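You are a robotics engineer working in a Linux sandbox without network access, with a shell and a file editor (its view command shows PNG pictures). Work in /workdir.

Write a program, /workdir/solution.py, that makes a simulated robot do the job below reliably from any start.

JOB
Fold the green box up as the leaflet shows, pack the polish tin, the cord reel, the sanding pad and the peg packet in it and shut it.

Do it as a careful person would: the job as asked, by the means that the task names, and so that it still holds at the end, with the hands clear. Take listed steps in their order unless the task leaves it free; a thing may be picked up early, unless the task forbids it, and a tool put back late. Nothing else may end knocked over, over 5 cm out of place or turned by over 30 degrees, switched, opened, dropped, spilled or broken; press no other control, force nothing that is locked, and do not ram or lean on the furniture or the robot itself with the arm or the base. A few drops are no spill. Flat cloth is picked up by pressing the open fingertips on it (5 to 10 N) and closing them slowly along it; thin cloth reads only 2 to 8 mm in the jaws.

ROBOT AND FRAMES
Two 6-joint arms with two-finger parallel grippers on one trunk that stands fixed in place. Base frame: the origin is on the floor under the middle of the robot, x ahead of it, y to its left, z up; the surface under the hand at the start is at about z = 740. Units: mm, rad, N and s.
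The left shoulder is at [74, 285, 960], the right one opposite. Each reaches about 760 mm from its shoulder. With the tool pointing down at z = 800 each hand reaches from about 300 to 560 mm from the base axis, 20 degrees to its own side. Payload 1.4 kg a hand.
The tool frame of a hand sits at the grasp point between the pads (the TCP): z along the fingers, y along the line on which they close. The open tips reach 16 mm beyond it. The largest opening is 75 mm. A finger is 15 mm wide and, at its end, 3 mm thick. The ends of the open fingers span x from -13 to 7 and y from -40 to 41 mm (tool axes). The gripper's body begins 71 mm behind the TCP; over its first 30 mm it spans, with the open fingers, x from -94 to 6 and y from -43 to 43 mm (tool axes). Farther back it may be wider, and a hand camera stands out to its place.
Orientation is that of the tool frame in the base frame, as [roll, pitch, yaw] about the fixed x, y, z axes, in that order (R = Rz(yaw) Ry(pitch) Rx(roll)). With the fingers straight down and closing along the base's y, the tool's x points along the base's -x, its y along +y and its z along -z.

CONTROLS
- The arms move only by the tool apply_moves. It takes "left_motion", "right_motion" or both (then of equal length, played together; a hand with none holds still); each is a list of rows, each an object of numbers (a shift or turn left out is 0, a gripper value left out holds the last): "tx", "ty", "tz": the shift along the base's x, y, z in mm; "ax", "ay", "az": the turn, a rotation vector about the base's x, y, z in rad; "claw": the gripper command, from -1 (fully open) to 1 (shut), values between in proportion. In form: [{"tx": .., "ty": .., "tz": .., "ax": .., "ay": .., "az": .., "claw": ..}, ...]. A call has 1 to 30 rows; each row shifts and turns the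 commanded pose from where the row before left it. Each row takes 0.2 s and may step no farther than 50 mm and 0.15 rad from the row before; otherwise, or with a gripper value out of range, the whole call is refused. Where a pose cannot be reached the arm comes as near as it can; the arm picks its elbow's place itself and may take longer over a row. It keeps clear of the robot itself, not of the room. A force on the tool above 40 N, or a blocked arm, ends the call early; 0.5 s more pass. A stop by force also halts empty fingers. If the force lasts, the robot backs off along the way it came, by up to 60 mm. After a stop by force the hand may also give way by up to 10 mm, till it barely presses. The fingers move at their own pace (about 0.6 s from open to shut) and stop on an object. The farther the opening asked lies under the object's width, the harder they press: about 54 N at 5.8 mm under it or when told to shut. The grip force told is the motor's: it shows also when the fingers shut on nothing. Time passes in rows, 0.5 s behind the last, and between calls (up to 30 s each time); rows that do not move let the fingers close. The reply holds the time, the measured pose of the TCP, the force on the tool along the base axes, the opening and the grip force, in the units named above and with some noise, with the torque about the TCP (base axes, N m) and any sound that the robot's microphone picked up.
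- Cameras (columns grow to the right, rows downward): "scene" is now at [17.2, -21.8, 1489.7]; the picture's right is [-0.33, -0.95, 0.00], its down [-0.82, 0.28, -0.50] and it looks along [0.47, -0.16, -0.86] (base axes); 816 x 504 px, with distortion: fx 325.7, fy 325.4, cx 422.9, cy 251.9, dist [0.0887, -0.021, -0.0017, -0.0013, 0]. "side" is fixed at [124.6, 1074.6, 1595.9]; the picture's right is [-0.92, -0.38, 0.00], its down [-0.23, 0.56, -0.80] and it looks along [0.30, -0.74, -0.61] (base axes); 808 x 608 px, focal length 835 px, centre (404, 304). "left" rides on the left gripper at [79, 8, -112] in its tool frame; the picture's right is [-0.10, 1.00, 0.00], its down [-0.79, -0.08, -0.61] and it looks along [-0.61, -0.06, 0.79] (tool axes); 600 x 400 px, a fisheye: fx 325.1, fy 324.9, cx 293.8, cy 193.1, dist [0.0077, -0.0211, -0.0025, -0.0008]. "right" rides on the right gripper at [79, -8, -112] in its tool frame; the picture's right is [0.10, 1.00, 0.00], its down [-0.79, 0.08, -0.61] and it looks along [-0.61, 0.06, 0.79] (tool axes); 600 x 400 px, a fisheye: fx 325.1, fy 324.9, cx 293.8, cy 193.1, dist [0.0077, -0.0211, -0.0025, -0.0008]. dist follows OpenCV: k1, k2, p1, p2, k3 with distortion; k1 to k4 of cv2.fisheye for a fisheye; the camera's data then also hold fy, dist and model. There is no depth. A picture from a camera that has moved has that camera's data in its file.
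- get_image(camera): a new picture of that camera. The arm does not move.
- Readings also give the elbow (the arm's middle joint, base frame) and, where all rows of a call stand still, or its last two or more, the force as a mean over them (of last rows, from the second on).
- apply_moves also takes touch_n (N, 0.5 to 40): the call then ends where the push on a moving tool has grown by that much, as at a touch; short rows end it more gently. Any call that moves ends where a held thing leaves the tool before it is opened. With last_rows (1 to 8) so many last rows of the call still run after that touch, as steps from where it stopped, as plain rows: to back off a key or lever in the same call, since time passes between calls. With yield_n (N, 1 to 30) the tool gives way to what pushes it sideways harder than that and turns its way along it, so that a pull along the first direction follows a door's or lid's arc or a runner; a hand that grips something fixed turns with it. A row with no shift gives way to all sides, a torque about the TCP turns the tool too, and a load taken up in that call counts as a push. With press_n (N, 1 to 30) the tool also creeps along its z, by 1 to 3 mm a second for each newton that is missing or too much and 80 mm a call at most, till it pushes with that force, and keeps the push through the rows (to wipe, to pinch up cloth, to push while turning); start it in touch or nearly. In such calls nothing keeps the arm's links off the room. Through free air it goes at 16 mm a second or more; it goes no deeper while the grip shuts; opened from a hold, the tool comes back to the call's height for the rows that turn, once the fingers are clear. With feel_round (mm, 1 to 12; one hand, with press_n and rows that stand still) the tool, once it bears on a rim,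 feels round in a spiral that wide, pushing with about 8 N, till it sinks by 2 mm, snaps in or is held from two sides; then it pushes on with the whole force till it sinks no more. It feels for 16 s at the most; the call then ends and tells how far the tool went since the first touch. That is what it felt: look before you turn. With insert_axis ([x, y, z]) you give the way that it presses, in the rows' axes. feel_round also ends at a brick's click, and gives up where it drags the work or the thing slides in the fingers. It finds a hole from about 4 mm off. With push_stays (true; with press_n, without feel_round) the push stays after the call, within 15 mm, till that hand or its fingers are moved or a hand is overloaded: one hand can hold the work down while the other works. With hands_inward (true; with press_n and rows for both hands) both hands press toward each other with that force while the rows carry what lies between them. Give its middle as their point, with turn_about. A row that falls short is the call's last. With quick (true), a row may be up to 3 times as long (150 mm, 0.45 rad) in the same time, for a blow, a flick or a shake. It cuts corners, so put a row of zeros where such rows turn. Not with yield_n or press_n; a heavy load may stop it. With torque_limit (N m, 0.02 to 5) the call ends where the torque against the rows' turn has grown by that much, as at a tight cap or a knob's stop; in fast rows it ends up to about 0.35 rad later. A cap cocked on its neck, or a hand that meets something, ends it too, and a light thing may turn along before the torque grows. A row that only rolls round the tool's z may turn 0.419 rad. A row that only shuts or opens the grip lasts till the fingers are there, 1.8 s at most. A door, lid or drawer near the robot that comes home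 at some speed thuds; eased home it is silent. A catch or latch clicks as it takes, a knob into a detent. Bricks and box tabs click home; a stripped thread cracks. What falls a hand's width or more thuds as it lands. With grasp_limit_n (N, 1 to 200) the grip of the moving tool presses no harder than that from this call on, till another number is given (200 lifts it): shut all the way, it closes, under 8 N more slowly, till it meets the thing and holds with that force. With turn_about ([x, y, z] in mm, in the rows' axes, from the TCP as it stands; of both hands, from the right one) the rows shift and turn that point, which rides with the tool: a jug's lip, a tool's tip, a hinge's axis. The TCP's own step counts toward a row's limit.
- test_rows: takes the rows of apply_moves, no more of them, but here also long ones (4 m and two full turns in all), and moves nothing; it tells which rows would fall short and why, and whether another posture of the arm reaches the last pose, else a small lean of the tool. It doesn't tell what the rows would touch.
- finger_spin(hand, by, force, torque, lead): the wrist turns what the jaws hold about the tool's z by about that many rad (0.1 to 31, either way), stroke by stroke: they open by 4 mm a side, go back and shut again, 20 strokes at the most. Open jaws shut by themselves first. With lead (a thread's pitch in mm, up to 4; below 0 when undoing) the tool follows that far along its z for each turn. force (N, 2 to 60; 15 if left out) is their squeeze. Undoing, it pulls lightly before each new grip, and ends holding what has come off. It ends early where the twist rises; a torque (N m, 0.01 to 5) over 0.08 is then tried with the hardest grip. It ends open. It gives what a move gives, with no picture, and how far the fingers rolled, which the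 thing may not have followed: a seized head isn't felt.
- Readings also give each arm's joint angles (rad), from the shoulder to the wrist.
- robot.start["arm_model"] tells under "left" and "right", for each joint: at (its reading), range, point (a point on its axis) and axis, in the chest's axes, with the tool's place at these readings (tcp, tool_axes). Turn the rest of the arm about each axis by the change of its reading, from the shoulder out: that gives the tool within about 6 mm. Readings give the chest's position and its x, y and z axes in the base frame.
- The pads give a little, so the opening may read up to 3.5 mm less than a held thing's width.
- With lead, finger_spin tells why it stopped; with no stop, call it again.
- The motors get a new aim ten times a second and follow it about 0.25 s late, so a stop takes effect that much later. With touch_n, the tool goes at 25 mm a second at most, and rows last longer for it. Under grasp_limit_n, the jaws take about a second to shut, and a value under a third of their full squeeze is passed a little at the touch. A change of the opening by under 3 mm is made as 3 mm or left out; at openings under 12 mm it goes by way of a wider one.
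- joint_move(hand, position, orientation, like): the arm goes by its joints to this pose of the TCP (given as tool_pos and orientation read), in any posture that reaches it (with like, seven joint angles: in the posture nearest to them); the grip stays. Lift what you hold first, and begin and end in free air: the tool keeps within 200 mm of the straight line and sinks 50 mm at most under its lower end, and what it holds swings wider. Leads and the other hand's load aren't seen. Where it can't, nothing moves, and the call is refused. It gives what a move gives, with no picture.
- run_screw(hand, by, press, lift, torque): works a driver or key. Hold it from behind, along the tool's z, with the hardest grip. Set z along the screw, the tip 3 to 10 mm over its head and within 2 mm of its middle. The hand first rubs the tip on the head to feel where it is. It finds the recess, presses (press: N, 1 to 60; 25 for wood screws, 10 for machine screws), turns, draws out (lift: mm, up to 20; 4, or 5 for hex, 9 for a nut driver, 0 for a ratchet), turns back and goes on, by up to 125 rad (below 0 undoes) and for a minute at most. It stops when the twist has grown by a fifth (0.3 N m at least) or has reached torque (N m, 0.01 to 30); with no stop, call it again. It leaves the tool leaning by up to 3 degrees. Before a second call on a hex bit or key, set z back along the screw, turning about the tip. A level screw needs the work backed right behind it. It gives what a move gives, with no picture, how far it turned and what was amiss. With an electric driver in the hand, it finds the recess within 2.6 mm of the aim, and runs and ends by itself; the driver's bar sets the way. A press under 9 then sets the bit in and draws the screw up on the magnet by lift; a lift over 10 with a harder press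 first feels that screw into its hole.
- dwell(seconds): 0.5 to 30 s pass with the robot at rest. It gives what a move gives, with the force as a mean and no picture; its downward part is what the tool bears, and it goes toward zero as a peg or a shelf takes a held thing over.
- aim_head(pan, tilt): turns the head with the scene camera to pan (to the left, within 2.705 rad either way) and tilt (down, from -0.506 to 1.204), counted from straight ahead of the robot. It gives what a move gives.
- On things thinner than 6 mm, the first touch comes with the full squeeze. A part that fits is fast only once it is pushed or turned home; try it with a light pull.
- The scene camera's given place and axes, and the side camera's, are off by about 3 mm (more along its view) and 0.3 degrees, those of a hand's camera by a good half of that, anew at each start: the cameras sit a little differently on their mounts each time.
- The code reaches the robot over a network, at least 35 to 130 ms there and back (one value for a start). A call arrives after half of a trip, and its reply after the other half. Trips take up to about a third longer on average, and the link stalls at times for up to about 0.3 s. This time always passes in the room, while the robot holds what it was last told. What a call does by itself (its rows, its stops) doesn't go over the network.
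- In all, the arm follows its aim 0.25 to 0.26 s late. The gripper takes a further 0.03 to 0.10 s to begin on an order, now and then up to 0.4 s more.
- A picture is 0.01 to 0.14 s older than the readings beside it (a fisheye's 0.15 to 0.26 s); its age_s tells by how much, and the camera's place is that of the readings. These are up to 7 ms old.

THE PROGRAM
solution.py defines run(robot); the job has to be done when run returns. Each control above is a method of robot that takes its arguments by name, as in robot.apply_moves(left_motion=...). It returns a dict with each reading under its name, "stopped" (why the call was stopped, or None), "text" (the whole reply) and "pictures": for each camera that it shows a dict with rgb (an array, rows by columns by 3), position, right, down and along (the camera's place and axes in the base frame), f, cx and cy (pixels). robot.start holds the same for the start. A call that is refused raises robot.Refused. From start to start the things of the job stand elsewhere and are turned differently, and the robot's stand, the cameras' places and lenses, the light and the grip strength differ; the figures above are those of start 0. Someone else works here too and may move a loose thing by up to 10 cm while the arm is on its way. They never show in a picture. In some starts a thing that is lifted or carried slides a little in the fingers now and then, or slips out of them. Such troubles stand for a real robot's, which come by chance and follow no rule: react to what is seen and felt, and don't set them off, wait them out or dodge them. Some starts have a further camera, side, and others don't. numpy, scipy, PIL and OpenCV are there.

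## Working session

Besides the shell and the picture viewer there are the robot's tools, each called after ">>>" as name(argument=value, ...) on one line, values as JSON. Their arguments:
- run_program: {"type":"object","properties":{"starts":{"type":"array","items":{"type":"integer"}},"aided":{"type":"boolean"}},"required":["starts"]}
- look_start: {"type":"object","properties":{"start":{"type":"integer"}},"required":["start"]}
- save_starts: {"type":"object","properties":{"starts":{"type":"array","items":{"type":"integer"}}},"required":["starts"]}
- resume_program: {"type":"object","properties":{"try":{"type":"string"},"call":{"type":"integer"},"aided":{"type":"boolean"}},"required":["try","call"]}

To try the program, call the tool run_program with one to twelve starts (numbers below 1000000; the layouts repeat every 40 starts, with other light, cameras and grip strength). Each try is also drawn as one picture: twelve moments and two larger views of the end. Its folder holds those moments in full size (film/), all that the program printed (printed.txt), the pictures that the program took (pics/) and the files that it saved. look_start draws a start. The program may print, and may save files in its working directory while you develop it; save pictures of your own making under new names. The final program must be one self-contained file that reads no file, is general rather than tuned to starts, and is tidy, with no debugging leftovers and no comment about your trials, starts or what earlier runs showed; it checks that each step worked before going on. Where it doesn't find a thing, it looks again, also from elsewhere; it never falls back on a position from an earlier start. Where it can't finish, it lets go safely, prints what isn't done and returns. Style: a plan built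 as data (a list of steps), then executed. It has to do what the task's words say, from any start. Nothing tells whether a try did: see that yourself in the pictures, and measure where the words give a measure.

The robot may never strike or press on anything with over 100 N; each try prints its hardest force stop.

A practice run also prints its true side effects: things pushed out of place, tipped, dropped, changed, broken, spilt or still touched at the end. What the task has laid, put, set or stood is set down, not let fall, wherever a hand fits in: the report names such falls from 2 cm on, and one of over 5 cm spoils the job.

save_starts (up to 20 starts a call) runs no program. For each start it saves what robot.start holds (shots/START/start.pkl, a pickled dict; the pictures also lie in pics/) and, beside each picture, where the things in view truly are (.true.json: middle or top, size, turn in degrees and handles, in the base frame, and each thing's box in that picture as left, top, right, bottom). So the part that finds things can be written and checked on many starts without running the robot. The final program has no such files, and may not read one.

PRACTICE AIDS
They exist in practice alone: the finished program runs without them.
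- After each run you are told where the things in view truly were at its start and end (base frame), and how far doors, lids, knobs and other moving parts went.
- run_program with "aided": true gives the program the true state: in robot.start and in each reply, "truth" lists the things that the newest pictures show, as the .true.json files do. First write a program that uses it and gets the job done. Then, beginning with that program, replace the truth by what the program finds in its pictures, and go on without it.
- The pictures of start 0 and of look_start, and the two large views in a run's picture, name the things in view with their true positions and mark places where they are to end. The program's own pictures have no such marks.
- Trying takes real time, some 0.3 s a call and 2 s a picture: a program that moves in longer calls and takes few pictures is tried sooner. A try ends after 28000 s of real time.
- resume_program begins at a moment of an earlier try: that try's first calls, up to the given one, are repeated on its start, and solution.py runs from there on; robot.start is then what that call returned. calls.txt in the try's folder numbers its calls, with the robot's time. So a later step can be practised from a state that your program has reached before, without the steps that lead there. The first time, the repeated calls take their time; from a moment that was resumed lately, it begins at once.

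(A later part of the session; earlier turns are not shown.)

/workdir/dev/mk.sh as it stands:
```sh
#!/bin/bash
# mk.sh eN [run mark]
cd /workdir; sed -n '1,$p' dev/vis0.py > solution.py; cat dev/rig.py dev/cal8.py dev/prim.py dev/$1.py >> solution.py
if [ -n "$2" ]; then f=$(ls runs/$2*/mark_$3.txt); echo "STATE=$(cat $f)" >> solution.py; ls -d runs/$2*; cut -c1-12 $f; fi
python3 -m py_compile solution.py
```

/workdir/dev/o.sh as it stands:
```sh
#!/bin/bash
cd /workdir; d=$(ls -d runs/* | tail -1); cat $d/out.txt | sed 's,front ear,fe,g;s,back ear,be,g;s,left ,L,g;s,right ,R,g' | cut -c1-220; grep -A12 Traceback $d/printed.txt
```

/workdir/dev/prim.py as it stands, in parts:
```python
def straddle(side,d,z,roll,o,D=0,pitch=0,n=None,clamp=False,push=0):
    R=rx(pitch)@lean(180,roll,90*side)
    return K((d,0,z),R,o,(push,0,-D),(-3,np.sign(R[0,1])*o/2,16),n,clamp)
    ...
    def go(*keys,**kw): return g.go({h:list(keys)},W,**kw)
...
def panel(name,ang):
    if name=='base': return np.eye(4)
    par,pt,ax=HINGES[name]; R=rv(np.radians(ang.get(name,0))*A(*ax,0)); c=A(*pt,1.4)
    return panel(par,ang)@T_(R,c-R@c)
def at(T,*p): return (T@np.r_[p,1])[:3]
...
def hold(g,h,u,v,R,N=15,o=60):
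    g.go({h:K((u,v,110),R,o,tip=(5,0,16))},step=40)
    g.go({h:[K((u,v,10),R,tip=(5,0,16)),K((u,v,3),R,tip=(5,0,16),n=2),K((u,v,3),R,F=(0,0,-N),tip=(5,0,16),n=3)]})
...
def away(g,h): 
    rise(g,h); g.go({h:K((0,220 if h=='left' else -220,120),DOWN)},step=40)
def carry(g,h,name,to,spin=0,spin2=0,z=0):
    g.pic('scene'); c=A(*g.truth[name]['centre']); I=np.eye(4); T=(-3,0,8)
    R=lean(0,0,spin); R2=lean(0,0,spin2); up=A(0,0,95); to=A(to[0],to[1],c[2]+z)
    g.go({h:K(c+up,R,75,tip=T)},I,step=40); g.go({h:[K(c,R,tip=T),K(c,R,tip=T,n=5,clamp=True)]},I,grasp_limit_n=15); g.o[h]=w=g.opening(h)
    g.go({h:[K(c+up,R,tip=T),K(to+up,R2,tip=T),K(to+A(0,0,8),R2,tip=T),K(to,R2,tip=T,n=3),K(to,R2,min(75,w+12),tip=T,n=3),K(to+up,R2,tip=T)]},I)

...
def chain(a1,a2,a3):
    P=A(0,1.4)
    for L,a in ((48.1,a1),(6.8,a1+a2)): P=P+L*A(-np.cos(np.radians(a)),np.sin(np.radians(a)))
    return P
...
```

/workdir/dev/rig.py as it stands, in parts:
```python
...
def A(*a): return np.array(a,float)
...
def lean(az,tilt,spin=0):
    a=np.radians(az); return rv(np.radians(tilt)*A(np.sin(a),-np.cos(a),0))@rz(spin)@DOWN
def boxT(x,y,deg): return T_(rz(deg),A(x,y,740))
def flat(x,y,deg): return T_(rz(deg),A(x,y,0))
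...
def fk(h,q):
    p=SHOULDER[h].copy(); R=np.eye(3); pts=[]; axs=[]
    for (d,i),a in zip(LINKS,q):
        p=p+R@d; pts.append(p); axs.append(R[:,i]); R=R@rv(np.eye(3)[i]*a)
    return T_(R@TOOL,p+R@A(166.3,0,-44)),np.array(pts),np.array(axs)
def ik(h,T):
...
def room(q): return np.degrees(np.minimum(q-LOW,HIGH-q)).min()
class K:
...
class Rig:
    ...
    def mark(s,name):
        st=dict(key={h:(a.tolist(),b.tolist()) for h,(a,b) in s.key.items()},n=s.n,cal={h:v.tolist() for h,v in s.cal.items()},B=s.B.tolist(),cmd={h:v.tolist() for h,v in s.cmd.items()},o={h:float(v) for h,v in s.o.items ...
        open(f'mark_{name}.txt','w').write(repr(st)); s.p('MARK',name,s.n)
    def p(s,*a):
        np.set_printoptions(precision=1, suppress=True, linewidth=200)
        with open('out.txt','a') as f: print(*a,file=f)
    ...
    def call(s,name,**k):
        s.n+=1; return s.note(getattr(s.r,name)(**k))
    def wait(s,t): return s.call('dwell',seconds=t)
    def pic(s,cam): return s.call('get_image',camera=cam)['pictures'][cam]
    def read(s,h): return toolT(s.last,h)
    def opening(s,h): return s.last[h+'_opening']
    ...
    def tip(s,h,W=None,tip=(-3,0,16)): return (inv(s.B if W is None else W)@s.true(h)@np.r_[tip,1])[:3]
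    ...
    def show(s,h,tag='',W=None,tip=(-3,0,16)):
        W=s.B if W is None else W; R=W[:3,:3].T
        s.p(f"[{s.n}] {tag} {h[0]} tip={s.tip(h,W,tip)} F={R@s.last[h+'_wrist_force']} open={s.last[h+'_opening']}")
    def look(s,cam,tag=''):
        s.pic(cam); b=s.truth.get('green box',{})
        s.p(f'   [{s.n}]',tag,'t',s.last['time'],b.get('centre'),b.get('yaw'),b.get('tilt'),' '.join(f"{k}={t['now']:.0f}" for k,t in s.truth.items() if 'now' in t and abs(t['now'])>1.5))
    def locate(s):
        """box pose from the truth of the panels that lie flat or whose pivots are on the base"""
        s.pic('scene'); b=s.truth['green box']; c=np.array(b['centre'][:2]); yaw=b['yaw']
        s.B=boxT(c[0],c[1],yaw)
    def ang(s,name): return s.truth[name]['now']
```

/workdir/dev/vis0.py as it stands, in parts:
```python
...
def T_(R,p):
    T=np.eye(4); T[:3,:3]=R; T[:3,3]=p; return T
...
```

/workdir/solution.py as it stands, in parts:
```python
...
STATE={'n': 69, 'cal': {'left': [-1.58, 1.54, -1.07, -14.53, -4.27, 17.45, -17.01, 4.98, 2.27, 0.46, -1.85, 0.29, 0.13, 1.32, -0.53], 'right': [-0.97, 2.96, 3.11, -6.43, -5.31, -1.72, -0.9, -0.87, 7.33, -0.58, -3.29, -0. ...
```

View /workdir/tmp/m.png

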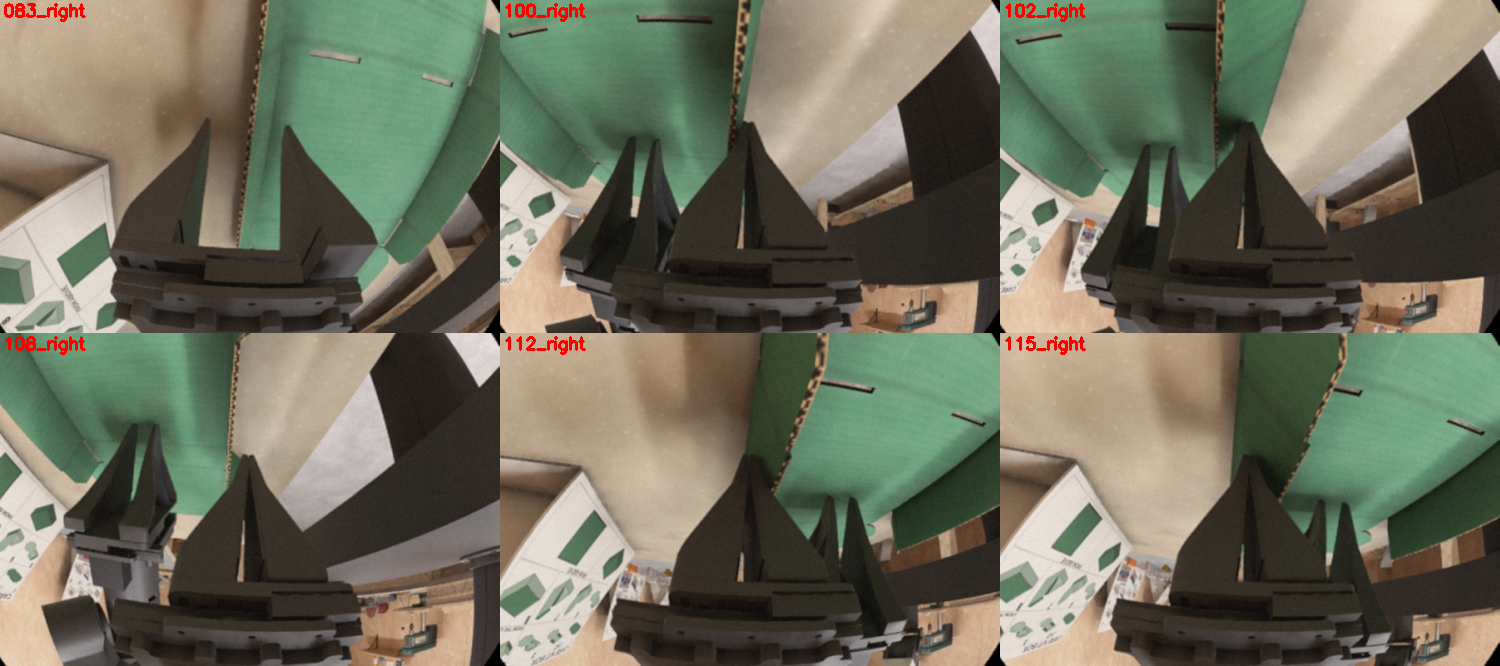

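```bash
cd /workdir; cat > tmp/sag.py <<'E'
import numpy as np,glob
exec(open('dev/vis0.py').read()); exec(open('dev/rig.py').read())
np.set_printoptions(precision=1, suppress=True, linewidth=200)
for f in sorted(glob.glob('runs/03[23]*/sag.txt')):
    prev={}
    for l in open(f):
        w=l.split(); h=w[1]; v=np.array(w[2:],float); c,q,F=v[:6],v[6:12],v[12:15]
        d=np.sign(c-prev.get(h,c)).astype(int); prev[h]=c
        if np.linalg.norm(F)<3.5: print(w[0],h[0],(q-c)*1000,d,fk(h,q)[0][:3,3]-fk(h,c)[0][:3,3],(c*57.3).round())
E
python3 tmp/sag.py | head -60
```

```text
175 l [ 4.9  5.3 -8.4  4.6 -3.6  2.9] [0 0 0 0 0 0] [2.1 0.4 0.2] [-36.  25.  14.  31. -25.  48.]
189 r [ -2.2  16.5   8.1 -24.8 -18.1  -0.5] [ 1 -1 -1  1  1  1] [ 3.3 -2.6 -8.3] [ 29.  36.  -5.  64. -10.  25.]
191 r [ -5.2  -7.1  19.5 -44.5  -9.8  27.6] [-1  1  1 -1  1 -1] [ 2.2 -2.3 -4.5] [ -7.  42.   5.  60.  52. -20.]
192 r [ -8.7   0.2   9.2 -37.8 -13.3  18. ] [ 1  1  1 -1  1  1] [ 3.5 -4.  -4.9] [ -3.  53.  10.  41.  53. -14.]
194 r [ -4.7  13.3  -0.1 -22.5 -17.8  14. ] [ 1 -1  1 -1  1  1] [ 1.9 -2.9 -7.1] [ 4. 50. 15. 29. 54. -2.]
199 r [ -9.9   6.9   5.  -27.  -35.2   9.2] [ 1 -1  1  1 -1  1] [ 5.2 -5.9 -7.9] [12. 39. 18. 27. 50. 10.]
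213 r [ -2.7  11.9  12.4 -19.3 -15.1   5.6] [-1 -1 -1  1 -1 -1] [ 1.  -3.2 -7.6] [29. 36. -2. 57. -1. 24.]
215 r [ -2.2  13.2  10.  -23.5 -15.3   5.2] [-1 -1 -1  1  0 -1] [ 2.7 -2.1 -7.8] [29. 34. -4. 61. -1. 24.]
216 r [ -2.    5.1  18.8 -35.9 -17.2   5.2] [-1 -1  1 -1 -1 -1] [ 2.6 -2.9 -6.8] [10. 26.  6. 59. -1.  5.]
217 l [  7.5  14.2 -12.1   7.  -16.   17.8] [ 1 -1 -1  1 -1  1] [ 2.  -0.3 -2. ] [-36.  25.  14.  31. -25.  48.]
218 l [ -2.    4.3 -13.4   0.5  -6.3   4.8] [ 1 -1 -1  1  1 -1] [ 3.2 -2.5  1.3] [-17.  24.  10.  61.   1. -17.]
71 r [ -3.    8.1 -11.3   7.1  -0.8 -10.3] [0 0 0 0 0 0] [ 1.4 -1.5 -0. ] [ 3. 26. 12. 53. -1.  3.]
72 r [-5.   2.  -7.4  4.3 -0.9 -9. ] [ 1  1  1 -1  0  1] [ 1.7 -2.1  0.6] [ 3. 38. 19. 35. -1.  3.]
73 r [-0.2  9.5  2.7 -6.9 -1.9 -2.2] [-1 -1 -1  1 -1 -1] [-0.3 -0.4 -4.2] [-16.  37.  -6.  60.  -2. -16.]
74 r [ 0.5 11.5 -5.8  1.3 -2.5 -2.6] [ 0 -1 -1  1  0  1] [ 0.3 -0.4 -2.8] [-16.  37.  -7.  61.  -2. -16.]
75 r [ 2.7  7.7 -7.2  2.5  0.3 -2.7] [ 1 -1  1 -1  1  1] [ 0.9  1.  -0.9] [ 8. 28.  3. 60. -1.  5.]
79 r [-11.1  -1.3   3.8   3.9  -0.6  -8.5] [ 1 -1  1 -1  1 -1] [ 1.2 -3.8 -0.8] [ 40.   7.  42.  23.  23. -49.]
88 r [ -2.8  -2.4  17.5 -14.1  -0.1  -5.4] [ 1 -1  1  1  1  1] [-1.5 -2.5 -3.1] [ 38.  10.  38.  25.  24. -51.]
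91 r [-3.4 -6.7  7.3 -6.6 -3.8 -2.7] [ 1  1  1 -1 -1  1] [ 1.6 -1.9  1.4] [ 24.  58. -21.  44.  27. -67.]
99 r [-2.9  8.4  7.4 -8.2 -8.5 -3. ] [-1 -1 -1  1  1 -1] [ 0.3 -3.  -6. ] [ 25.  47. -20.  52.  27. -66.]
103 r [ -8.5   0.6   3.9   0.2  -1.9 -14.1] [ 1  1  1 -1 -1  1] [-0.  -2.7 -0.9] [ 18.  14.  55.  12.  33. -73.]
104 r [ -6.    7.9  -0.2   2.5   5.1 -11.7] [ 1  1 -1  1 -1  1] [-0.5 -1.8 -2.2] [ 28.  25.  38.  12.  32. -61.]
107 r [-5.1 -2.  14.1 -9.  -5.2 -7.1] [-1 -1 -1  1  1 -1] [-1.4 -3.1 -2.8] [ 17.  14.  32.  37.  33. -74.]
109 r [ -0.2  -8.1  13.1 -14.1  -4.4   5.4] [-1  1 -1  1  1 -1] [ 0.3 -0.7  0.2] [ 11.  46. -19.  59.  34. -81.]
110 r [ -2.6 -11.8  15.  -11.8  -4.3   1.5] [ 1  1  1 -1 -1  1] [ 0.2 -1.9  1.6] [ 11.  53. -13.  46.  34. -81.]
111 r [-8.2 -7.4 20.4 -6.3 -6.5 -3.5] [ 1 -1  1 -1 -1  1] [-2.2 -5.9 -2. ] [ 22.  42.   6.  29.  32. -69.]
114 r [-5.4  0.7 15.9 -6.2 -6.7 -8.7] [-1 -1  1  1  1 -1] [-2.4 -4.  -4.4] [ 14.  31.   7.  46.  33. -77.]
116 r [-4.7  4.5  9.9 -6.6 -8.2 -6.6] [-1 -1 -1  1  0 -1] [-0.7 -3.6 -4.5] [ 14.  30.   6.  48.  33. -77.]
117 r [-0.5 -6.2  9.6 -5.3 -3.1 -7.9] [-1 -1 -1  1 -1  1] [-1.1 -1.2 -0.1] [ 8. 28.  3. 60. -1.  5.]
118 l [ 3.5  0.1 11.7 -3.6 -8.   4.3] [ 1 -1 -1  1 -1  1] [-2.2  1.9 -2.8] [-35.  27.  10.  34. -26.  51.]
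119 l [ 1.4 -1.6 -2.8  4.  -4.4  8.9] [ 1  1 -1  1  1 -1] [0.  0.1 1.3] [-18.  28.   4.  63.   1. -16.]
121 r [ -1.1  -5.2  11.6 -10.6  -6.9   1.5] [ 1 -1  1 -1  1 -1] [ 0.1 -1.8 -1. ] [ 30.  24.  11.  44.  21. -60.]
123 l [ 4.3 -2.5 -3.4  4.5  5.5  1.3] [-1 -1  1 -1 -1  1] [1.9 1.3 1.1] [-36.   1.  47.  22. -26.  51.]
124 l [ 0.3 -6.1 -8.6  7.1 -2.9 -4.9] [-1  1  1 -1  1 -1] [ 2.2 -2.2  3. ] [-36.  16.  54.   1. -26.  51.]
125 l [ -0.5 -10.    0.1   3.1  -2.2   7.4] [-1  1 -1  1  1 -1] [ 0.8 -1.1  3.4] [-40.  30.  32.   8. -26.  47.]
128 l [ -3.6  -0.6   8.1 -10.3   7.4  -4.2] [ 1 -1 -1  1 -1  1] [-0.7  0.3 -1.7] [-30.  15.  31.  28. -28.  57.]
131 l [-1.9 -8.6 -4.3  5.1  5.   2.3] [-1  1  1 -1  1 -1] [ 1.9 -0.7  4.6] [-18.  51.  -8.  38. -32.  70.]
135 l [ -6.1   2.1   6.9 -11.    5.1  -5.6] [ 1 -1  1  1 -1  1] [-1.2 -1.5 -2.5] [-24.  31.   8.  39. -30.  64.]
137 l [-3.2  5.6  3.7 -8.8  4.1 -3.6] [ 1 -1 -1  1 -1  1] [-0.3 -0.7 -3.1] [-24.  30.   7.  41. -30.  64.]
138 l [-7.4  0.7 -5.   7.5  1.1 -2.4] [ 1 -1 -1  1  1 -1] [-1.  -2.1  1.1] [-18.  29.   3.  63.   1. -15.]
139 r [ -8.9   0.   17.  -14.6   7.   -1.8] [-1 -1 -1  1  1 -1] [-0.5 -3.  -3.9] [ 30.  24.  11.  44.  21. -60.]
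140 r [  0.2  -3.1  12.5 -14.1  -2.1  -5.7] [-1  1 -1  1 -1  1] [-0.3 -0.6 -2.1] [ 8. 27.  5. 59. -1.  5.]
```

```bash
cd /workdir; cat > tmp/ik1.py <<'E'
exec(open('dev/vis0.py').read()); exec(open('dev/rig.py').read()); exec(open('dev/prim.py').read())
def rm(h,W,k):
    T=W@T_(k.R,k.p-k.R@k.tip); q=ik(h,T); ok=np.linalg.norm(fk(h,q)[0][:3,3]-T[:3,3])<1
    return room(q) if ok else -99
for X in (340,380,420,450):
  B=boxT(X,-30,0)
  for nm,h,W in (('near',"right",flat(-86.5,-20,0)),('far','right',flat(86.5,-20,180)),('nearL','left',flat(-86.5,20,0)),('nwing','left',flat(-82,225,0)),('fwing','left',flat(82,225,180))):
    for side in (1,-1):
      row=[]
      for pitch in (-30,-15,0,15,30):
        row.append([int(min(rm(h,B@W,straddle(side,1.4,3,r,3,pitch=pitch+p)) for r,p in rr)) for rr in (((0,-12),(0,12),(28,0)),((48,0),))])
      if max(r[0] for r in row)>0: print(X,nm,side,row)
E
python3 tmp/ik1.py
```

```text
340 near 1 [[-4, -99], [13, -10], [28, 2], [36, 10], [25, 15]]
340 far -1 [[46, 36], [40, 46], [21, 52], [-99, 43], [-99, 34]]
340 nearL -1 [[34, 13], [37, 4], [21, -10], [0, -99], [-99, -99]]
340 nwing 1 [[21, 16], [12, 17], [0, 15], [-12, 6], [-25, -8]]
340 nwing -1 [[20, 13], [21, 14], [27, 12], [29, 8], [19, 1]]
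340 fwing 1 [[17, 39], [32, 33], [42, 27], [35, 22], [30, 18]]
340 fwing -1 [[-8, 26], [2, 21], [11, 17], [16, 11], [15, 3]]
380 near 1 [[-19, -99], [5, -99], [21, -10], [33, 0], [33, 5]]
380 far -1 [[48, 41], [32, 53], [7, 55], [-99, 45], [-99, 35]]
380 nearL -1 [[41, 1], [29, -11], [12, -99], [-99, -99], [-99, -99]]
380 nwing 1 [[25, 7], [15, 9], [4, 7], [-7, 2], [-20, -7]]
380 nwing -1 [[23, 5], [31, 6], [30, 4], [23, 0], [13, -7]]
380 fwing 1 [[9, 36], [26, 41], [37, 35], [37, 30], [30, 26]]
380 fwing -1 [[-5, 30], [5, 24], [13, 18], [17, 11], [14, 3]]
420 near 1 [[-99, -99], [-6, -99], [12, -99], [25, -16], [33, -8]]
420 far -1 [[38, 46], [16, 59], [-99, 57], [-99, 47], [-99, 37]]
420 nearL -1 [[33, -99], [20, -99], [0, -99], [-99, -99], [-99, -99]]
420 nwing 1 [[25, -1], [16, 0], [7, -1], [-3, -6], [-15, -13]]
420 nwing -1 [[22, -4], [26, -3], [23, -5], [16, -11], [6, -22]]
420 fwing 1 [[-99, 32], [16, 39], [30, 44], [36, 39], [30, 34]]
420 fwing -1 [[-2, 33], [6, 26], [14, 20], [17, 12], [14, 3]]
450 near 1 [[-99, -99], [-99, -99], [4, -99], [18, -99], [26, -99]]
450 far -1 [[22, 50], [-99, 63], [-99, 57], [-99, 48], [-99, 38]]
450 nearL -1 [[25, -99], [11, -99], [-99, -99], [-99, -99], [-99, -99]]
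450 nwing 1 [[21, -11], [17, -8], [9, -10], [0, -15], [-12, -25]]
450 nwing -1 [[20, -13], [21, -12], [17, -16], [10, -99], [0, -99]]
450 fwing 1 [[-99, 29], [-99, 37], [22, 44], [32, 47], [30, 39]]
450 fwing -1 [[-6, 35], [8, 27], [15, 20], [17, 12], [14, 3]]
```

```bash
cd /workdir; cat >> dev/prim.py <<'E'
def sweep(g,h,W,R,name,r=33,start=40,top=130,wait=10,k=0.2,rest=60,enter=True,leave=True):
    R=W[:3,:3].T@g.B[:3,:3]@R
    def P(a,f=0,off=4.5,d=(0,0,0)):
        t=np.radians(a); n=A(np.sin(t),0,np.cos(t))
        return K(A(-r*np.cos(t),0,1.4+r*np.sin(t))-off*n+d,R,0,F=f*n)
    def f(a): return max(0,k*np.radians(a-max(rest,.55*a))/r*1000)
    if enter: g.go({h:P(start,off=10,d=(0,0,75))},W,step=40); g.go({h:P(start,off=10)},W)
    bias=A(0,0,0); a0=start
    for a in [*np.arange(top,95,-20)[::-1],top]:
        g.go({h:[P(b,f(b),d=bias) for b in np.linspace(a0,a,5)[1:]]},W,step=8); a0=a
        e=P(a).p-g.tip(h,W); bias=bias+.9*e*A(1,0,1); g.pic(h); g.p('    ',g.n,name,a,g.ang(name),e,bias)
    while wait>0: g.wait(min(30,wait)); wait-=30
    g.go({h:[P(a,f(a)*.5) for a in np.linspace(top,start+15,5)[1:]]},W,step=12)
    if leave: g.go({h:P(start+15,d=(0,0,70))},W)
    g.look(h,'rest')
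def sync(g,h):
    T=g.cmd[h]; g.call('joint_move',hand=h,position=T[:3,3].tolist(),orientation=Rot.from_matrix(T[:3,:3]).as_euler('xyz').tolist())
E
cat > dev/e19.py <<'E'
def run(robot):
    g=Rig(robot,STATE)
    carry(g,'right','polish tin',(420,-420)); away(g,'right'); g.locate()
    hold(g,'left',0,45,lean(-90,35,-90),N=20,o=20)
    sweep(g,'right',g.B@flat(-86.5,-25,0),lean(90,30,90),'left side',wait=30)
    for i,w in enumerate((2,10,30,90)): sweep(g,'right',g.B@flat(86.5,-25,180),lean(90,30,90),'right side',wait=w,enter=i==0,leave=i==3)
    g.mark('s')
E
dev/mk.sh e19 021 b
```

```text
runs/021_start8
{'n': 69, 'c
```

>>> resume_program(try="021_start8", call=69, aided=true)

```text
start 8: the program ran to its end; ended at 343 s after 62 calls; force stops 0; side effects: kit box is still touched; picture: runs/034_start8/film.png
truly, at the start (base frame, mm): green box middle [384.0, -27.0, 741.0], turned 3.0 degrees; polish tin middle [382.0, -286.0, 750.0], turned 178.0 degrees; green box inside top [384.0, -25.0, 743.0], turned 3.0 degrees; cord reel middle [547.0, -278.0, 751.0], turned 79.0 degrees; sanding pad middle [291.0, -368.0, 750.0], turned -25.0 degrees; peg packet middle [245.0, -227.0, 750.0], turned 78.0 degrees; green box left side middle [274.0, -32.0, 741.0], turned to 0.0 degrees (shut 90.0, open 0.0); green box left back ear middle [269.0, 78.0, 741.0], turned to 0.0 degrees (shut 90.0, open 0.0); green box left front ear middle [280.0, -145.0, 741.0], turned to -0.0 degrees (shut 90.0, open 0.0); green box back wall middle [379.0, 84.0, 741.0], turned to -0.0 degrees (shut 90.0, open 0.0); green box front wall middle [390.0, -138.0, 741.0], turned to -0.0 degrees (shut 90.0, open 0.0); green box wall top middle [391.0, -165.0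, 741.0], turned to -0.0 degrees (shut 90.0, open 0.0); green box left lid wing middle [273.0, 187.0, 741.0], turned to 0.0 degrees (shut 90.0, open 0.0); green box inner wall middle [393.0, -192.0, 741.0], turned to 0.0 degrees (shut 90.0, open 0.0); green box right side middle [495.0, -21.0, 741.0], turned to 0.0 degrees (shut 90.0, open 0.0); green box lid middle [374.0, 189.0, 741.0], turned to 0.0 degrees (shut 90.0, open 0.0)
truly, at the end (base frame, mm): green box middle [379.0, -34.0, 741.0], turned 3.0 degrees; polish tin middle [420.0, -422.0, 750.0], turned 178.0 degrees; green box inside top [379.0, -33.0, 743.0], turned 3.0 degrees; cord reel middle [547.0, -278.0, 751.0], turned 79.0 degrees; sanding pad middle [291.0, -368.0, 750.0], turned -25.0 degrees; peg packet middle [245.0, -227.0, 750.0], turned 78.0 degrees; green box back wall middle [374.0, 76.0, 742.0], turned to 0.3 degrees (shut 90.0, open 0.0); green box right side middle [472.0, -30.0, 765.0], turned to 73.8 degrees (shut 90.0, open 0.0); green box left side middle [288.0, -39.0, 765.0], turned to 78.5 degrees (shut 90.0, open 0.0); green box left back ear middle [283.0, 71.0, 765.0], turned to -0.1 degrees (shut 90.0, open 0.0); green box right front ear middle [478.0, -142.0, 765.0], turned to -0.5 degrees (shut 90.0, open 0.0); green box right back ear middle [467.0, 80.0, 764.0], turned to 0.1 degrees (shut 90.0, open 0.0); green box lid middle [368.0, 182.0, 742.0], turned to -0.3 degrees (shut 90.0, open 0.0); green box front wall middle [385.0, -145.0, 742.0], turned to 0.3 degrees (shut 90.0, open 0.0); green box wall top middle [386.0, -172.0, 742.0], turned to 0.1 degrees (shut 90.0, open 0.0); green box left front ear middle [294.0, -151.0, 765.0], turned to -0.4 degrees (shut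 90.0, open 0.0)
truly, parts that move: green box left side turns from 90 (shut) to 0 (open) degrees: 0 at the start, 0 to 132.4 on the way, 78.5 at the end; green box left back ear turns from 90 (shut) to 0 (open) degrees: 0 at the start, -0.1 to 0 on the way, -0.1 at the end; green box left front ear turns from 90 (shut) to 0 (open) degrees: -0 at the start, -0.4 to 0.1 on the way, -0.4 at the end; green box back wall turns from 90 (shut) to 0 (open) degrees: -0 at the start, -0 to 0.3 on the way, 0.3 at the end; green box front wall turns from 90 (shut) to 0 (open) degrees: -0 at the start, -0 to 0.8 on the way, 0.3 at the end; green box wall top turns from 90 (shut) to 0 (open) degrees: -0 at the start, -0 to 0.2 on the way, 0.1 at the end; green box left lid wing turns from 90 (shut) to 0 (open) degrees: 0 at the start, 0 to 0 on the way, 0 at the end; green box inner wall turns from 90 (shut) to 0 (open) degrees: 0 at the start, 0 to 0 on the way, -0 at the end
```

```bash
cd /workdir; dev/o.sh
```

```text
     82 Lside 110 107.3 [ 0.8  3.7 -0.5] [ 0.7  0.  -0.4]
     84 Lside 130 127.8 [2.3 4.2 0.1] [ 2.8  0.  -0.3]
     86 Lside 130 131.8 [0.7 4.2 0.9] [3.4 0.  0.5]
   [90] rest t 170.0 [383.0, -31.0, 741.0] 4.0 0 Rside=69 Lside=79
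     94 Rside 110 105.2 [ 2.3 -3.3  6.2] [2.1 0.  5.6]
     96 Rside 130 120.7 [ 6.3 -3.3  3.7] [7.8 0.  8.9]
     98 Rside 130 122.2 [ 5.3 -3.4  3.3] [12.5  0.  11.8]
   [101] rest t 184.2 [382.0, -31.0, 741.0] 4.0 0 Rside=72 Lside=79
     103 Rside 110 108.1 [ 0.6 -1.2  4.9] [0.6 0.  4.4]
     105 Rside 130 123.2 [ 4.9 -1.3  3.2] [5.  0.  7.4]
     107 Rside 130 124.7 [ 3.9 -1.4  3.6] [ 8.5  0.  10.6]
   [110] rest t 203.2 [382.0, -32.0, 741.0] 4.0 0 Rside=74 Lside=79
     112 Rside 110 110.5 [-0.7  0.2  5.4] [-0.6  0.   4.9]
     114 Rside 130 123.6 [4.8 0.1 3.2] [3.7 0.  7.8]
     116 Rside 130 124.7 [ 3.6 -0.2  3.1] [ 6.9  0.  10.6]
   [119] rest t 242.1 [381.0, -33.0, 741.0] 4.0 0 Rside=74 Lside=79
     121 Rside 110 108.7 [-0.6 -0.4  6.6] [-0.5  0.   5.9]
     123 Rside 130 120.7 [ 4.9 -0.8  3.7] [3.9 0.  9.2]
     125 Rside 130 122.6 [ 3.2 -1.3  2.7] [ 6.8  0.  11.6]
   [131] rest t 343.4 [379.0, -34.0, 741.0] 3.0 0 Rside=74 Lside=78
MARK s 131
```

```bash
cd /workdir; cat >> dev/prim.py <<'E'
def servo(g,h,W,keys,bias,gain=.9,reps=2,tol=2.5,mask=(1,1,1),cap=25,**kw):
    for i in range(reps):
        ks=[K(k.p+bias,k.R,k.o,k.F,k.tip,k.n,k.clamp) for k in (keys if i==0 else keys[-1:])]
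        g.go({h:ks},W,**kw); e=(keys[-1].p-g.tip(h,W,keys[-1].tip))*mask
        bias=np.clip(bias+gain*e,-cap,cap)
        if np.linalg.norm(e)<tol: break
    return bias
def pegO(O,tilt,o,F=(0,0),n=None,side=-1,clamp=False):
    R=lean(0,tilt,90*side); return K((O[0],0,O[1]),R,o,(F[0],0,F[1]),(-3,-np.sign(R[0,1])*o/2,16),n,clamp)
def pegOI(O,I,F=(0,0),**k):
    d=np.subtract(I,O); return pegO(O,np.degrees(np.arctan2(d[1],d[0])),np.hypot(*d),F,**k)
E
cat > dev/e20.py <<'E'
def run(robot):
    g=Rig(robot,STATE); h='right'
    W=g.B@flat(0,-86.5,90); b=A(0,0,0)
    def go(*keys,**kw):
        nonlocal b
        b=servo(g,h,W,list(keys),b,step=8,**kw); k=keys[-1]; g.show(h,f'{k.p[[0,2]]} b={b} I={g.tip(h,W,k.tip*A(1,-1,1))}',W,k.tip); g.look(h)
    g.go({h:pegO((-95,100),55,0)},W,step=40); sync(g,h)
    g.go({h:[pegO((-70,14),55,0),pegO((-25,16),55,0)]},W)
    go(pegO((-6,26),55,0,(2,0)))
    go(pegO((-3,26),57,64,(2,0),n=6)); g.mark('f')
    go(pegOI((-3,24),(41,54),(2,-2)))
    go(pegOI((-3,22),(41,42),(1,-3)))
    go(pegOI((-3,20),(37,31),(0,-3)))
    go(pegOI((-3,18),(27,20),(0,-3)))
    go(pegOI((-2,16),(16,16),(0,-2)))
    g.go({h:pegO((-2,16),0,9,n=5,clamp=True)},W,grasp_limit_n=30); g.show(h); g.look(h)
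    g.o[h]=9
    g.go({h:[pegO((-15,16),0,36,n=4),pegO((-15,90),0,36)]},W)
    away(g,'right'); away(g,'left'); g.locate(); g.look(h); g.pic('side'); g.mark('g')
E
dev/mk.sh e20 032 r
```

```text
runs/032_start8
{'key': {'ri
```

>>> resume_program(try="032_start8", call=190, aided=true)

```text
start 8: the program ran to its end; ended at 332 s after 34 calls; force stops 0; side effects: none; picture: runs/035_start8/film.png
truly, at the start (base frame, mm): green box middle [384.0, -27.0, 741.0], turned 3.0 degrees; polish tin middle [382.0, -286.0, 750.0], turned 178.0 degrees; green box inside top [384.0, -25.0, 743.0], turned 3.0 degrees; cord reel middle [547.0, -278.0, 751.0], turned 79.0 degrees; sanding pad middle [291.0, -368.0, 750.0], turned -25.0 degrees; peg packet middle [245.0, -227.0, 750.0], turned 78.0 degrees; green box left side middle [274.0, -32.0, 741.0], turned to 0.0 degrees (shut 90.0, open 0.0); green box left back ear middle [269.0, 78.0, 741.0], turned to 0.0 degrees (shut 90.0, open 0.0); green box left front ear middle [280.0, -145.0, 741.0], turned to -0.0 degrees (shut 90.0, open 0.0); green box back wall middle [379.0, 84.0, 741.0], turned to -0.0 degrees (shut 90.0, open 0.0); green box front wall middle [390.0, -138.0, 741.0], turned to -0.0 degrees (shut 90.0, open 0.0); green box wall top middle [391.0, -165.0, 741.0], turned to -0.0 degrees (shut 90.0, open 0.0); green box left lid wing middle [273.0, 187.0, 741.0], turned to 0.0 degrees (shut 90.0, open 0.0); green box inner wall middle [393.0, -192.0, 741.0], turned to 0.0 degrees (shut 90.0, open 0.0); green box right side middle [495.0, -21.0, 741.0], turned to 0.0 degrees (shut 90.0, open 0.0); green box lid middle [374.0, 189.0, 741.0], turned to 0.0 degrees (shut 90.0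, open 0.0)
truly, at the end (base frame, mm): green box middle [370.0, -23.0, 741.0], turned 5.0 degrees; polish tin middle [419.0, -419.0, 750.0], turned 179.0 degrees; green box inside top [370.0, -22.0, 743.0], turned 5.0 degrees; cord reel middle [547.0, -278.0, 751.0], turned 79.0 degrees; sanding pad middle [291.0, -368.0, 750.0], turned -25.0 degrees; peg packet middle [245.0, -227.0, 750.0], turned 78.0 degrees; green box lid middle [352.0, 192.0, 742.0], turned to -0.2 degrees (shut 90.0, open 0.0); green box inner wall middle [379.0, -124.0, 807.0], turned to 50.9 degrees (shut 90.0, open 0.0); green box wall top middle [380.0, -137.0, 785.0], turned to 18.1 degrees (shut 90.0, open 0.0); green box front wall middle [379.0, -123.0, 762.0], turned to 56.7 degrees (shut 90.0, open 0.0); green box left lid wing middle [251.0, 187.0, 742.0], turned to 0.1 degrees (shut 90.0, open 0.0); green box lid flap middle [343.0, 293.0, 742.0], turned to 0.0 degrees (shut 90.0, open 0.0); green box right lid wing middle [452.0, 204.0, 742.0], turned to 0.1 degrees (shut 90.0, open 0.0); green box back wall middle [361.0, 87.0, 742.0], turned to 0.2 degrees (shut 90.0, open 0.0); green box left front ear middle [307.0, -112.0, 776.0], turned to 90.3 degrees (shut 90.0, open 0.0); green box left back ear middle [291.0, 53.0, 775.0], turned to 90.4 degrees (shut 90.0, open 0.0)
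truly, parts that move: green box left side turns from 90 (shut) to 0 (open) degrees: 0 at the start, 0 to 74.3 on the way, 64.2 at the end; green box left back ear turns from 90 (shut) to 0 (open) degrees: 0 at the start, 0 to 90.4 on the way, 90.4 at the end; green box left front ear turns from 90 (shut) to 0 (open) degrees: -0 at the start, -0 to 138.4 on the way, 90.3 at the end; green box back wall turns from 90 (shut) to 0 (open) degrees: -0 at the start, -0 to 0.2 on the way, 0.2 at the end; green box front wall turns from 90 (shut) to 0 (open) degrees: -0 at the start, -0.3 to 99.9 on the way, 56.7 at the end; green box wall top turns from 90 (shut) to 0 (open) degrees: -0 at the start, -0 to 35.8 on the way, 18.1 at the end; green box left lid wing turns from 90 (shut) to 0 (open) degrees: 0 at the start, 0 to 0.1 on the way, 0.1 at the end; green box inner wall turns from 90 (shut) to 0 (open) degrees: 0 at the start, 0 to 88.5 on the way, 50.9 at the end
```

```bash
cd /workdir; dev/o.sh
```

```text
[195] [-6. 26.] b=[ 6.45 -0.76  7.42] I=[-8.65  0.34 22.52] r tip=[-8.65  0.34 22.52] F=[-5.31 -2.15 -1.  ] open=0.0
   [196]  t 305.1 [370.0, -23.0, 741.0] 5.0 0 inner wall=49 wall top=16 Rbe=89 Lbe=90 front wall=68 Rside=66 Lside=58 Rfe=88 Lfe=90
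[198] [-3. 26.] b=[ 3.  -0.7  4.5] I=[34.9  0.1 80.4] r tip=[-1.2 -0.  27.5] F=[-1.8  1.  -0.2] open=64.5
   [199]  t 308.7 [370.0, -23.0, 741.0] 5.0 0 inner wall=47 wall top=17 Rbe=89 Lbe=90 front wall=86 Rside=66 Lside=62 Rfe=98 Lfe=100
MARK f 199
[201] [-3. 24.] b=[ -9.   -1.2 -10.9] I=[46.3  0.2 63.7] r tip=[ 3.8  0.2 31.6] F=[-2.1  0.7  6.6] open=53.4
   [202]  t 311.2 [370.0, -23.0, 741.0] 5.0 0 inner wall=48 wall top=18 Rbe=89 Lbe=90 front wall=99 Rside=70 Lside=67 Rfe=120 Lfe=123
[204] [-3. 22.] b=[-21.9  -1.8 -25. ] I=[44.9 -0.3 58.3] r tip=[ 3.9  0.4 32.8] F=[-2.7  1.  13.9] open=48.9
   [205]  t 313.4 [370.0, -23.0, 741.0] 5.0 0 inner wall=52 wall top=20 Rbe=89 Lbe=90 front wall=98 Rside=72 Lside=69 Rfe=123 Lfe=126
[207] [-3. 20.] b=[-25.   -1.6 -25. ] I=[41.7 -0.7 55. ] r tip=[ 4.4 -0.1 36.8] F=[-2.2  1.  19.8] open=42.6
   [208]  t 315.6 [370.0, -23.0, 741.0] 5.0 0 inner wall=57 wall top=20 Rbe=89 Lbe=90 front wall=98 Rside=73 Lside=71 Rfe=125 Lfe=129
[210] [-3. 18.] b=[-25.    0.5 -25. ] I=[35.2 -1.6 52.2] r tip=[ 6.1 -1.3 44.7] F=[-2.   1.1 25.4] open=30.9
   [211]  t 317.4 [370.0, -23.0, 741.0] 5.0 0 inner wall=58 wall top=21 Rbe=89 Lbe=90 front wall=99 Rside=73 Lside=74 Rfe=134 Lfe=133
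[213] [-2. 16.] b=[-25.    3.9 -25. ] I=[25.6 -1.6 50.7] r tip=[ 7.9 -1.4 47.5] F=[-0.9  0.8 28.9] open=19.5
   [214]  t 319.5 [370.0, -23.0, 741.0] 5.0 0 inner wall=57 wall top=22 Rbe=89 Lbe=90 front wall=100 Rside=74 Lside=74 Rfe=137 Lfe=136
[215]  r tip=[  3.6 -71.9  52.7] F=[-3.5 -1.5 16. ] open=0.0
   [216]  t 321.1 [370.0, -23.0, 741.0] 5.0 0 inner wall=51 wall top=27 Rbe=89 Lbe=90 front wall=100 Rside=73 Lside=72 Rfe=138 Lfe=138
   [223]  t 332.2 [370.0, -23.0, 741.0] 5.0 0 inner wall=51 wall top=18 Rbe=89 Lbe=90 front wall=57 Rside=69 Lside=64 Rfe=88 Lfe=90
MARK g 224
```

```bash
cd /workdir; cat >> dev/prim.py <<'E'
def sweep(g,h,W,R,name,r=33,start=40,top=132,wait=4,k=0.22,rest=60):
    R=W[:3,:3].T@g.B[:3,:3]@R
    def P(a,f=0,off=4.5,d=(0,0,0)):
        t=np.radians(a); n=A(np.sin(t),0,np.cos(t))
        return K(A(-r*np.cos(t),0,1.4+r*np.sin(t))-off*n+d,R,0,F=f*n)
    def f(a): return max(0,k*np.radians(a-max(rest,.55*a))/r*1000)
    g.go({h:P(start,off=10,d=(0,0,75))},W,step=40); g.go({h:P(start,off=10)},W)
    bias=A(0,0,0); a0=start
    for a in [*np.arange(top,95,-20)[::-1],top,top,top,top]:
        g.go({h:[P(b,f(b),d=bias) for b in np.linspace(a0,a,5 if a>a0 else 3)[1:]]},W,step=8); a0=a
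        e=P(a).p-g.tip(h,W); lag=e@P(a,1).F; bias=np.clip(bias+1.3*e*A(1,0,1),-25,25); g.pic(h); g.p('    ',g.n,name,a,g.ang(name),e,bias)
        if a==top and lag<.8: break
    g.wait(wait)
    g.go({h:[P(a,f(a)*.5) for a in np.linspace(top,start+15,5)[1:]]+[P(start+15,d=(0,0,70))]},W,step=12)
    g.look(h,'rest')
def ear(g,h,su,sv,R,theta,top=128,wait=4):
    nm=('left' if su<0 else 'right'); name=nm+(' front ear' if sv<0 else ' back ear')
    def P(a,dz=0,off=7,f=0):
        T=panel(name,{nm+' side':theta,name:a}); return K(at(T,su*(86.5+17),sv*(83.3+40),-off)+A(0,0,dz),R,0,F=T[:3,2]*f*A(1,1,0))
    g.go({h:P(-25,80)},step=40); g.go({h:P(-25)})
    g.go({h:[P(a,f=1.2) for a in np.linspace(0,top,8)]},step=10)
    g.wait(wait); g.look(h,'held')
    g.go({h:[P(100),P(65,off=12),P(65,80,12)]},step=15); g.look(h,'rest')
def pinchup(g,h,W,L,name,side,d,pitch=0):
    def S(*a,**k): return straddle(side,*a,**{**k,'pitch':pitch+k.get('pitch',0)})
    def go(*keys,**kw): return g.go({h:list(keys)},W,**kw)
    def log(tag): g.pic(h); g.p(f'   [{g.n}] {tag} open={g.opening(h)} {name}={g.ang(name)} tip={g.tip(h,W)}')
    D=20; o=min(75,L+d+8)
    go(S(d,75,-2.5,o),step=40); sync(g,h); go(S(d,8,-2.5,o),S(d,3,-2.5,o,n=2),S(d,3,-2.5,o,D,n=3))
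    go(S(d,3,-2.5,L+d,D,n=3,clamp=True),grasp_limit_n=16)
    c=g.opening(h)
    go(*[S(d,3,r,c-r*.15,D,n=2,clamp=True) for r in (8,18,28)]); log('rolled')
    g.o[h]=g.opening(h)
    go(S(d,3,28,o,10,n=3),S(d,3,-2.5,o,10),S(d,3,-2.5,o,D))
    go(S(d,3,-2.5,g.opening(h)-12,D,n=3,clamp=True),grasp_limit_n=18)
    for i in range(14):
        c=g.opening(h)
        if c<5: break
        go(S(d*min(1,c/50),3,-2.5,max(3,c-8),D,pitch=12*(-1)**i,n=4,clamp=True))
    log(f'wiggled {i}')
    p=g.tip(h,W); return W@flat(p[0],p[1],0)
def overroll(g,h,W,side,roll=30,pitch=0,wait=3):
    def S(*a,**k): return straddle(side,*a,pitch=pitch,**k)
    g.go({h:S(0,3,0,2.8,8,n=3,clamp=True)},W,grasp_limit_n=200); g.go({h:S(0,4,roll,2.8,8,n=6,clamp=True)},W); g.wait(wait); g.look(h,'over')
    g.go({h:S(0,4,0,2.8,5,n=4,clamp=True)},W); g.o[h]=3
def unpinch(g,h,W,side,pitch=0):
    g.go({h:[straddle(side,0,3,0,40,3,pitch,n=4),straddle(side,0,75,0,40,0,pitch)]},W)
def front_up(g,h,side):
    W=g.B@flat(0,-86.5,90)
    def C(a1,t,F=0):
        P=chain(a1,10,0); a=np.radians(a1)
        k=straddle(side,P[0]+1.4,P[1]+2,t,2.8,n=3,clamp=True); k.F=F*A(np.sin(a),0,np.cos(a)); return k
    g.go({h:[C(a1,t,3) for a1,t in ((20,0),(40,5),(60,12),(75,18))]},W); g.wait(2); g.look(h,'carried')
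    P=chain(40,10,0); g.go({h:[C(60,12),C(40,8),straddle(side,P[0]+15,P[1]+2,8,30,n=3),straddle(side,P[0]+25,P[1]+62,8,30)]},W); g.look(h,'rest')
E
cat > dev/e21.py <<'E'
def run(robot):
    g=Rig(robot,STATE); g.locate()
    sweep(g,'right',g.B@flat(86.5,-25,180),lean(90,30,90),'right side')
    for su in (-1,1): ear(g,'right',su,-1,lean(90,35,90),79)
    away(g,'right'); away(g,'left'); g.locate()
    hold(g,'right',0,-45,lean(90,25,90),o=30)
    for su in (-1,1): ear(g,'left',su,1,lean(-90,35,-90),79)
    away(g,'left'); away(g,'right'); g.locate(); g.look('scene'); g.mark('e')
    W=pinchup(g,'right',g.B@flat(0,-141.4,90),47,'inner wall',-1,21); overroll(g,'right',W,-1,35); g.locate()
    hold(g,'left',0,35,lean(-90,38,-90),N=18,o=30)
    front_up(g,'right',-1); g.mark('r')
E
dev/mk.sh e21 034 s
```

```text
runs/034_start8
{'key': {'ri
```

>>> resume_program(try="034_start8", call=131, aided=true)

```text
start 8: the program ran to its end; ended at 507 s after 89 calls; force stops 0; side effects: kit box is still touched; picture: runs/036_start8/film.png
truly, at the start (base frame, mm): green box middle [384.0, -27.0, 741.0], turned 3.0 degrees; polish tin middle [382.0, -286.0, 750.0], turned 178.0 degrees; green box inside top [384.0, -25.0, 743.0], turned 3.0 degrees; cord reel middle [547.0, -278.0, 751.0], turned 79.0 degrees; sanding pad middle [291.0, -368.0, 750.0], turned -25.0 degrees; peg packet middle [245.0, -227.0, 750.0], turned 78.0 degrees; green box left side middle [274.0, -32.0, 741.0], turned to 0.0 degrees (shut 90.0, open 0.0); green box left back ear middle [269.0, 78.0, 741.0], turned to 0.0 degrees (shut 90.0, open 0.0); green box left front ear middle [280.0, -145.0, 741.0], turned to -0.0 degrees (shut 90.0, open 0.0); green box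 back wall middle [379.0, 84.0, 741.0], turned to -0.0 degrees (shut 90.0, open 0.0); green box front wall middle [390.0, -138.0, 741.0], turned to -0.0 degrees (shut 90.0, open 0.0); green box wall top middle [391.0, -165.0, 741.0], turned to -0.0 degrees (shut 90.0, open 0.0); green box left lid wing middle [273.0, 187.0, 741.0], turned to 0.0 degrees (shut 90.0, open 0.0); green box inner wall middle [393.0, -192.0, 741.0], turned to 0.0 degrees (shut 90.0, open 0.0); green box right side middle [495.0, -21.0, 741.0], turned to 0.0 degrees (shut 90.0, open 0.0); green box lid middle [374.0, 189.0, 741.0], turned to 0.0 degrees (shut 90.0, open 0.0)
truly, at the end (base frame, mm): green box middle [379.0, -42.0, 741.0], turned 4.0 degrees; polish tin middle [420.0, -422.0, 750.0], turned 178.0 degrees; green box inside top [379.0, -40.0, 743.0], turned 4.0 degrees; cord reel middle [547.0, -278.0, 751.0], turned 79.0 degrees; sanding pad middle [291.0, -368.0, 750.0], turned -25.0 degrees; peg packet middle [245.0, -227.0, 750.0], turned 78.0 degrees; green box inner wall middle [388.0, -169.0, 799.0], turned to 48.2 degrees (shut 90.0, open 0.0); green box back wall middle [372.0, 69.0, 742.0], turned to 0.2 degrees (shut 90.0, open 0.0); green box wall top middle [388.0, -169.0, 773.0], turned to 9.8 degrees (shut 90.0, open 0.0); green box left back ear middle [304.0, 44.0, 772.0], turned to 73.2 degrees (shut 90.0, open 0.0); green box right back ear middle [443.0, 57.0, 772.0], turned to 67.5 degrees (shut 90.0, open 0.0); green box front wall middle [387.0, -147.0, 756.0], turned to 37.3 degrees (shut 90.0, open 0.0); green box left side middle [286.0, -48.0, 765.0], turned to 72.5 degrees (shut 90.0, open 0.0); green box left front ear middle [318.0, -139.0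, 773.0], turned to 70.8 degrees (shut 90.0, open 0.0); green box right side middle [473.0, -35.0, 764.0], turned to 72.2 degrees (shut 90.0, open 0.0); green box right front ear middle [453.0, -130.0, 773.0], turned to 69.8 degrees (shut 90.0, open 0.0)
truly, parts that move: green box left side turns from 90 (shut) to 0 (open) degrees: 0 at the start, 0 to 132.4 on the way, 72.5 at the end; green box left back ear turns from 90 (shut) to 0 (open) degrees: 0 at the start, -0.1 to 129.2 on the way, 73.2 at the end; green box left front ear turns from 90 (shut) to 0 (open) degrees: -0 at the start, -0.4 to 123.8 on the way, 70.8 at the end; green box back wall turns from 90 (shut) to 0 (open) degrees: -0 at the start, -0 to 0.3 on the way, 0.2 at the end; green box front wall turns from 90 (shut) to 0 (open) degrees: -0 at the start, -0.3 to 72 on the way, 37.3 at the end; green box wall top turns from 90 (shut) to 0 (open) degrees: -0 at the start, -0 to 26.6 on the way, 9.8 at the end; green box left lid wing turns from 90 (shut) to 0 (open) degrees: 0 at the start, 0 to 0 on the way, 0 at the end; green box inner wall turns from 90 (shut) to 0 (open) degrees: 0 at the start, -1.2 to 95.5 on the way, 48.2 at the end
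```

```bash
cd /workdir; dev/o.sh
```

```text
     136 Rside 112 114.0 [-0.3 -1.5  7.2] [-0.4  0.   9.4]
     138 Rside 132 125.4 [ 5.  -2.2  3.2] [ 6.1  0.  13.6]
     140 Rside 132 132.4 [-1.4 -2.7  0.3] [ 4.3  0.  13.9]
   [143] rest t 359.7 [379.0, -35.0, 741.0] 3.0 0 Rside=79 Lside=78
   [148] held t 371.8 [379.0, -35.0, 741.0] 3.0 0 Rside=79 Lside=87 Lfe=124
   [150] rest t 374.5 [379.0, -35.0, 741.0] 3.0 0 Rside=79 Lside=79 Lfe=71
   [155] held t 386.3 [379.0, -35.0, 741.0] 3.0 0 Rside=81 Lside=79 Rfe=122 Lfe=71
   [157] rest t 388.9 [379.0, -35.0, 741.0] 3.0 0 Rside=79 Lside=79 Rfe=70 Lfe=71
   [169] held t 419.5 [379.0, -35.0, 741.0] 3.0 0 Rside=79 Lside=86 Lbe=128 Rfe=70 Lfe=71
   [171] rest t 422.2 [379.0, -35.0, 741.0] 3.0 0 Rside=79 Lside=79 Lbe=74 Rfe=70 Lfe=71
   [176] held t 433.7 [379.0, -35.0, 741.0] 3.0 0 Rside=75 Lside=79 Lbe=74 Rfe=70 Rbe=119 Lfe=71
   [178] rest t 436.3 [379.0, -35.0, 741.0] 3.0 0 Rside=75 Lside=79 Lbe=74 Rfe=70 Rbe=68 Lfe=71
   [184]  t 446.7 [379.0, -35.0, 741.0] 3.0 0 Rside=75 Lside=79 Lbe=74 Rfe=70 Rbe=68 Lfe=71
MARK e 184
   [190] rolled open=51.0 inner wall=-1.2 tip=[-9.4  2.1 14. ]
   [207] wiggled 13 open=26.4 inner wall=48.7 tip=[-13.4   7.7   2.6]
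   [211] over t 489.9 [379.0, -39.0, 741.0] 3.0 0 Rside=86 Lside=79 Lbe=74 Rfe=94 Rbe=68 wall top=27 Lfe=70 inner wall=96
   [218] carried t 503.4 [379.0, -42.0, 741.0] 4.0 0 Rside=72 Lside=72 Lbe=73 Rfe=83 Rbe=68 front wall=72 wall top=9 Lfe=83 inner wall=28
   [220] rest t 507.2 [379.0, -42.0, 741.0] 4.0 0 Rside=72 Lside=72 Lbe=73 Rfe=70 Rbe=68 front wall=37 wall top=10 Lfe=71 inner wall=48
MARK r 220
```

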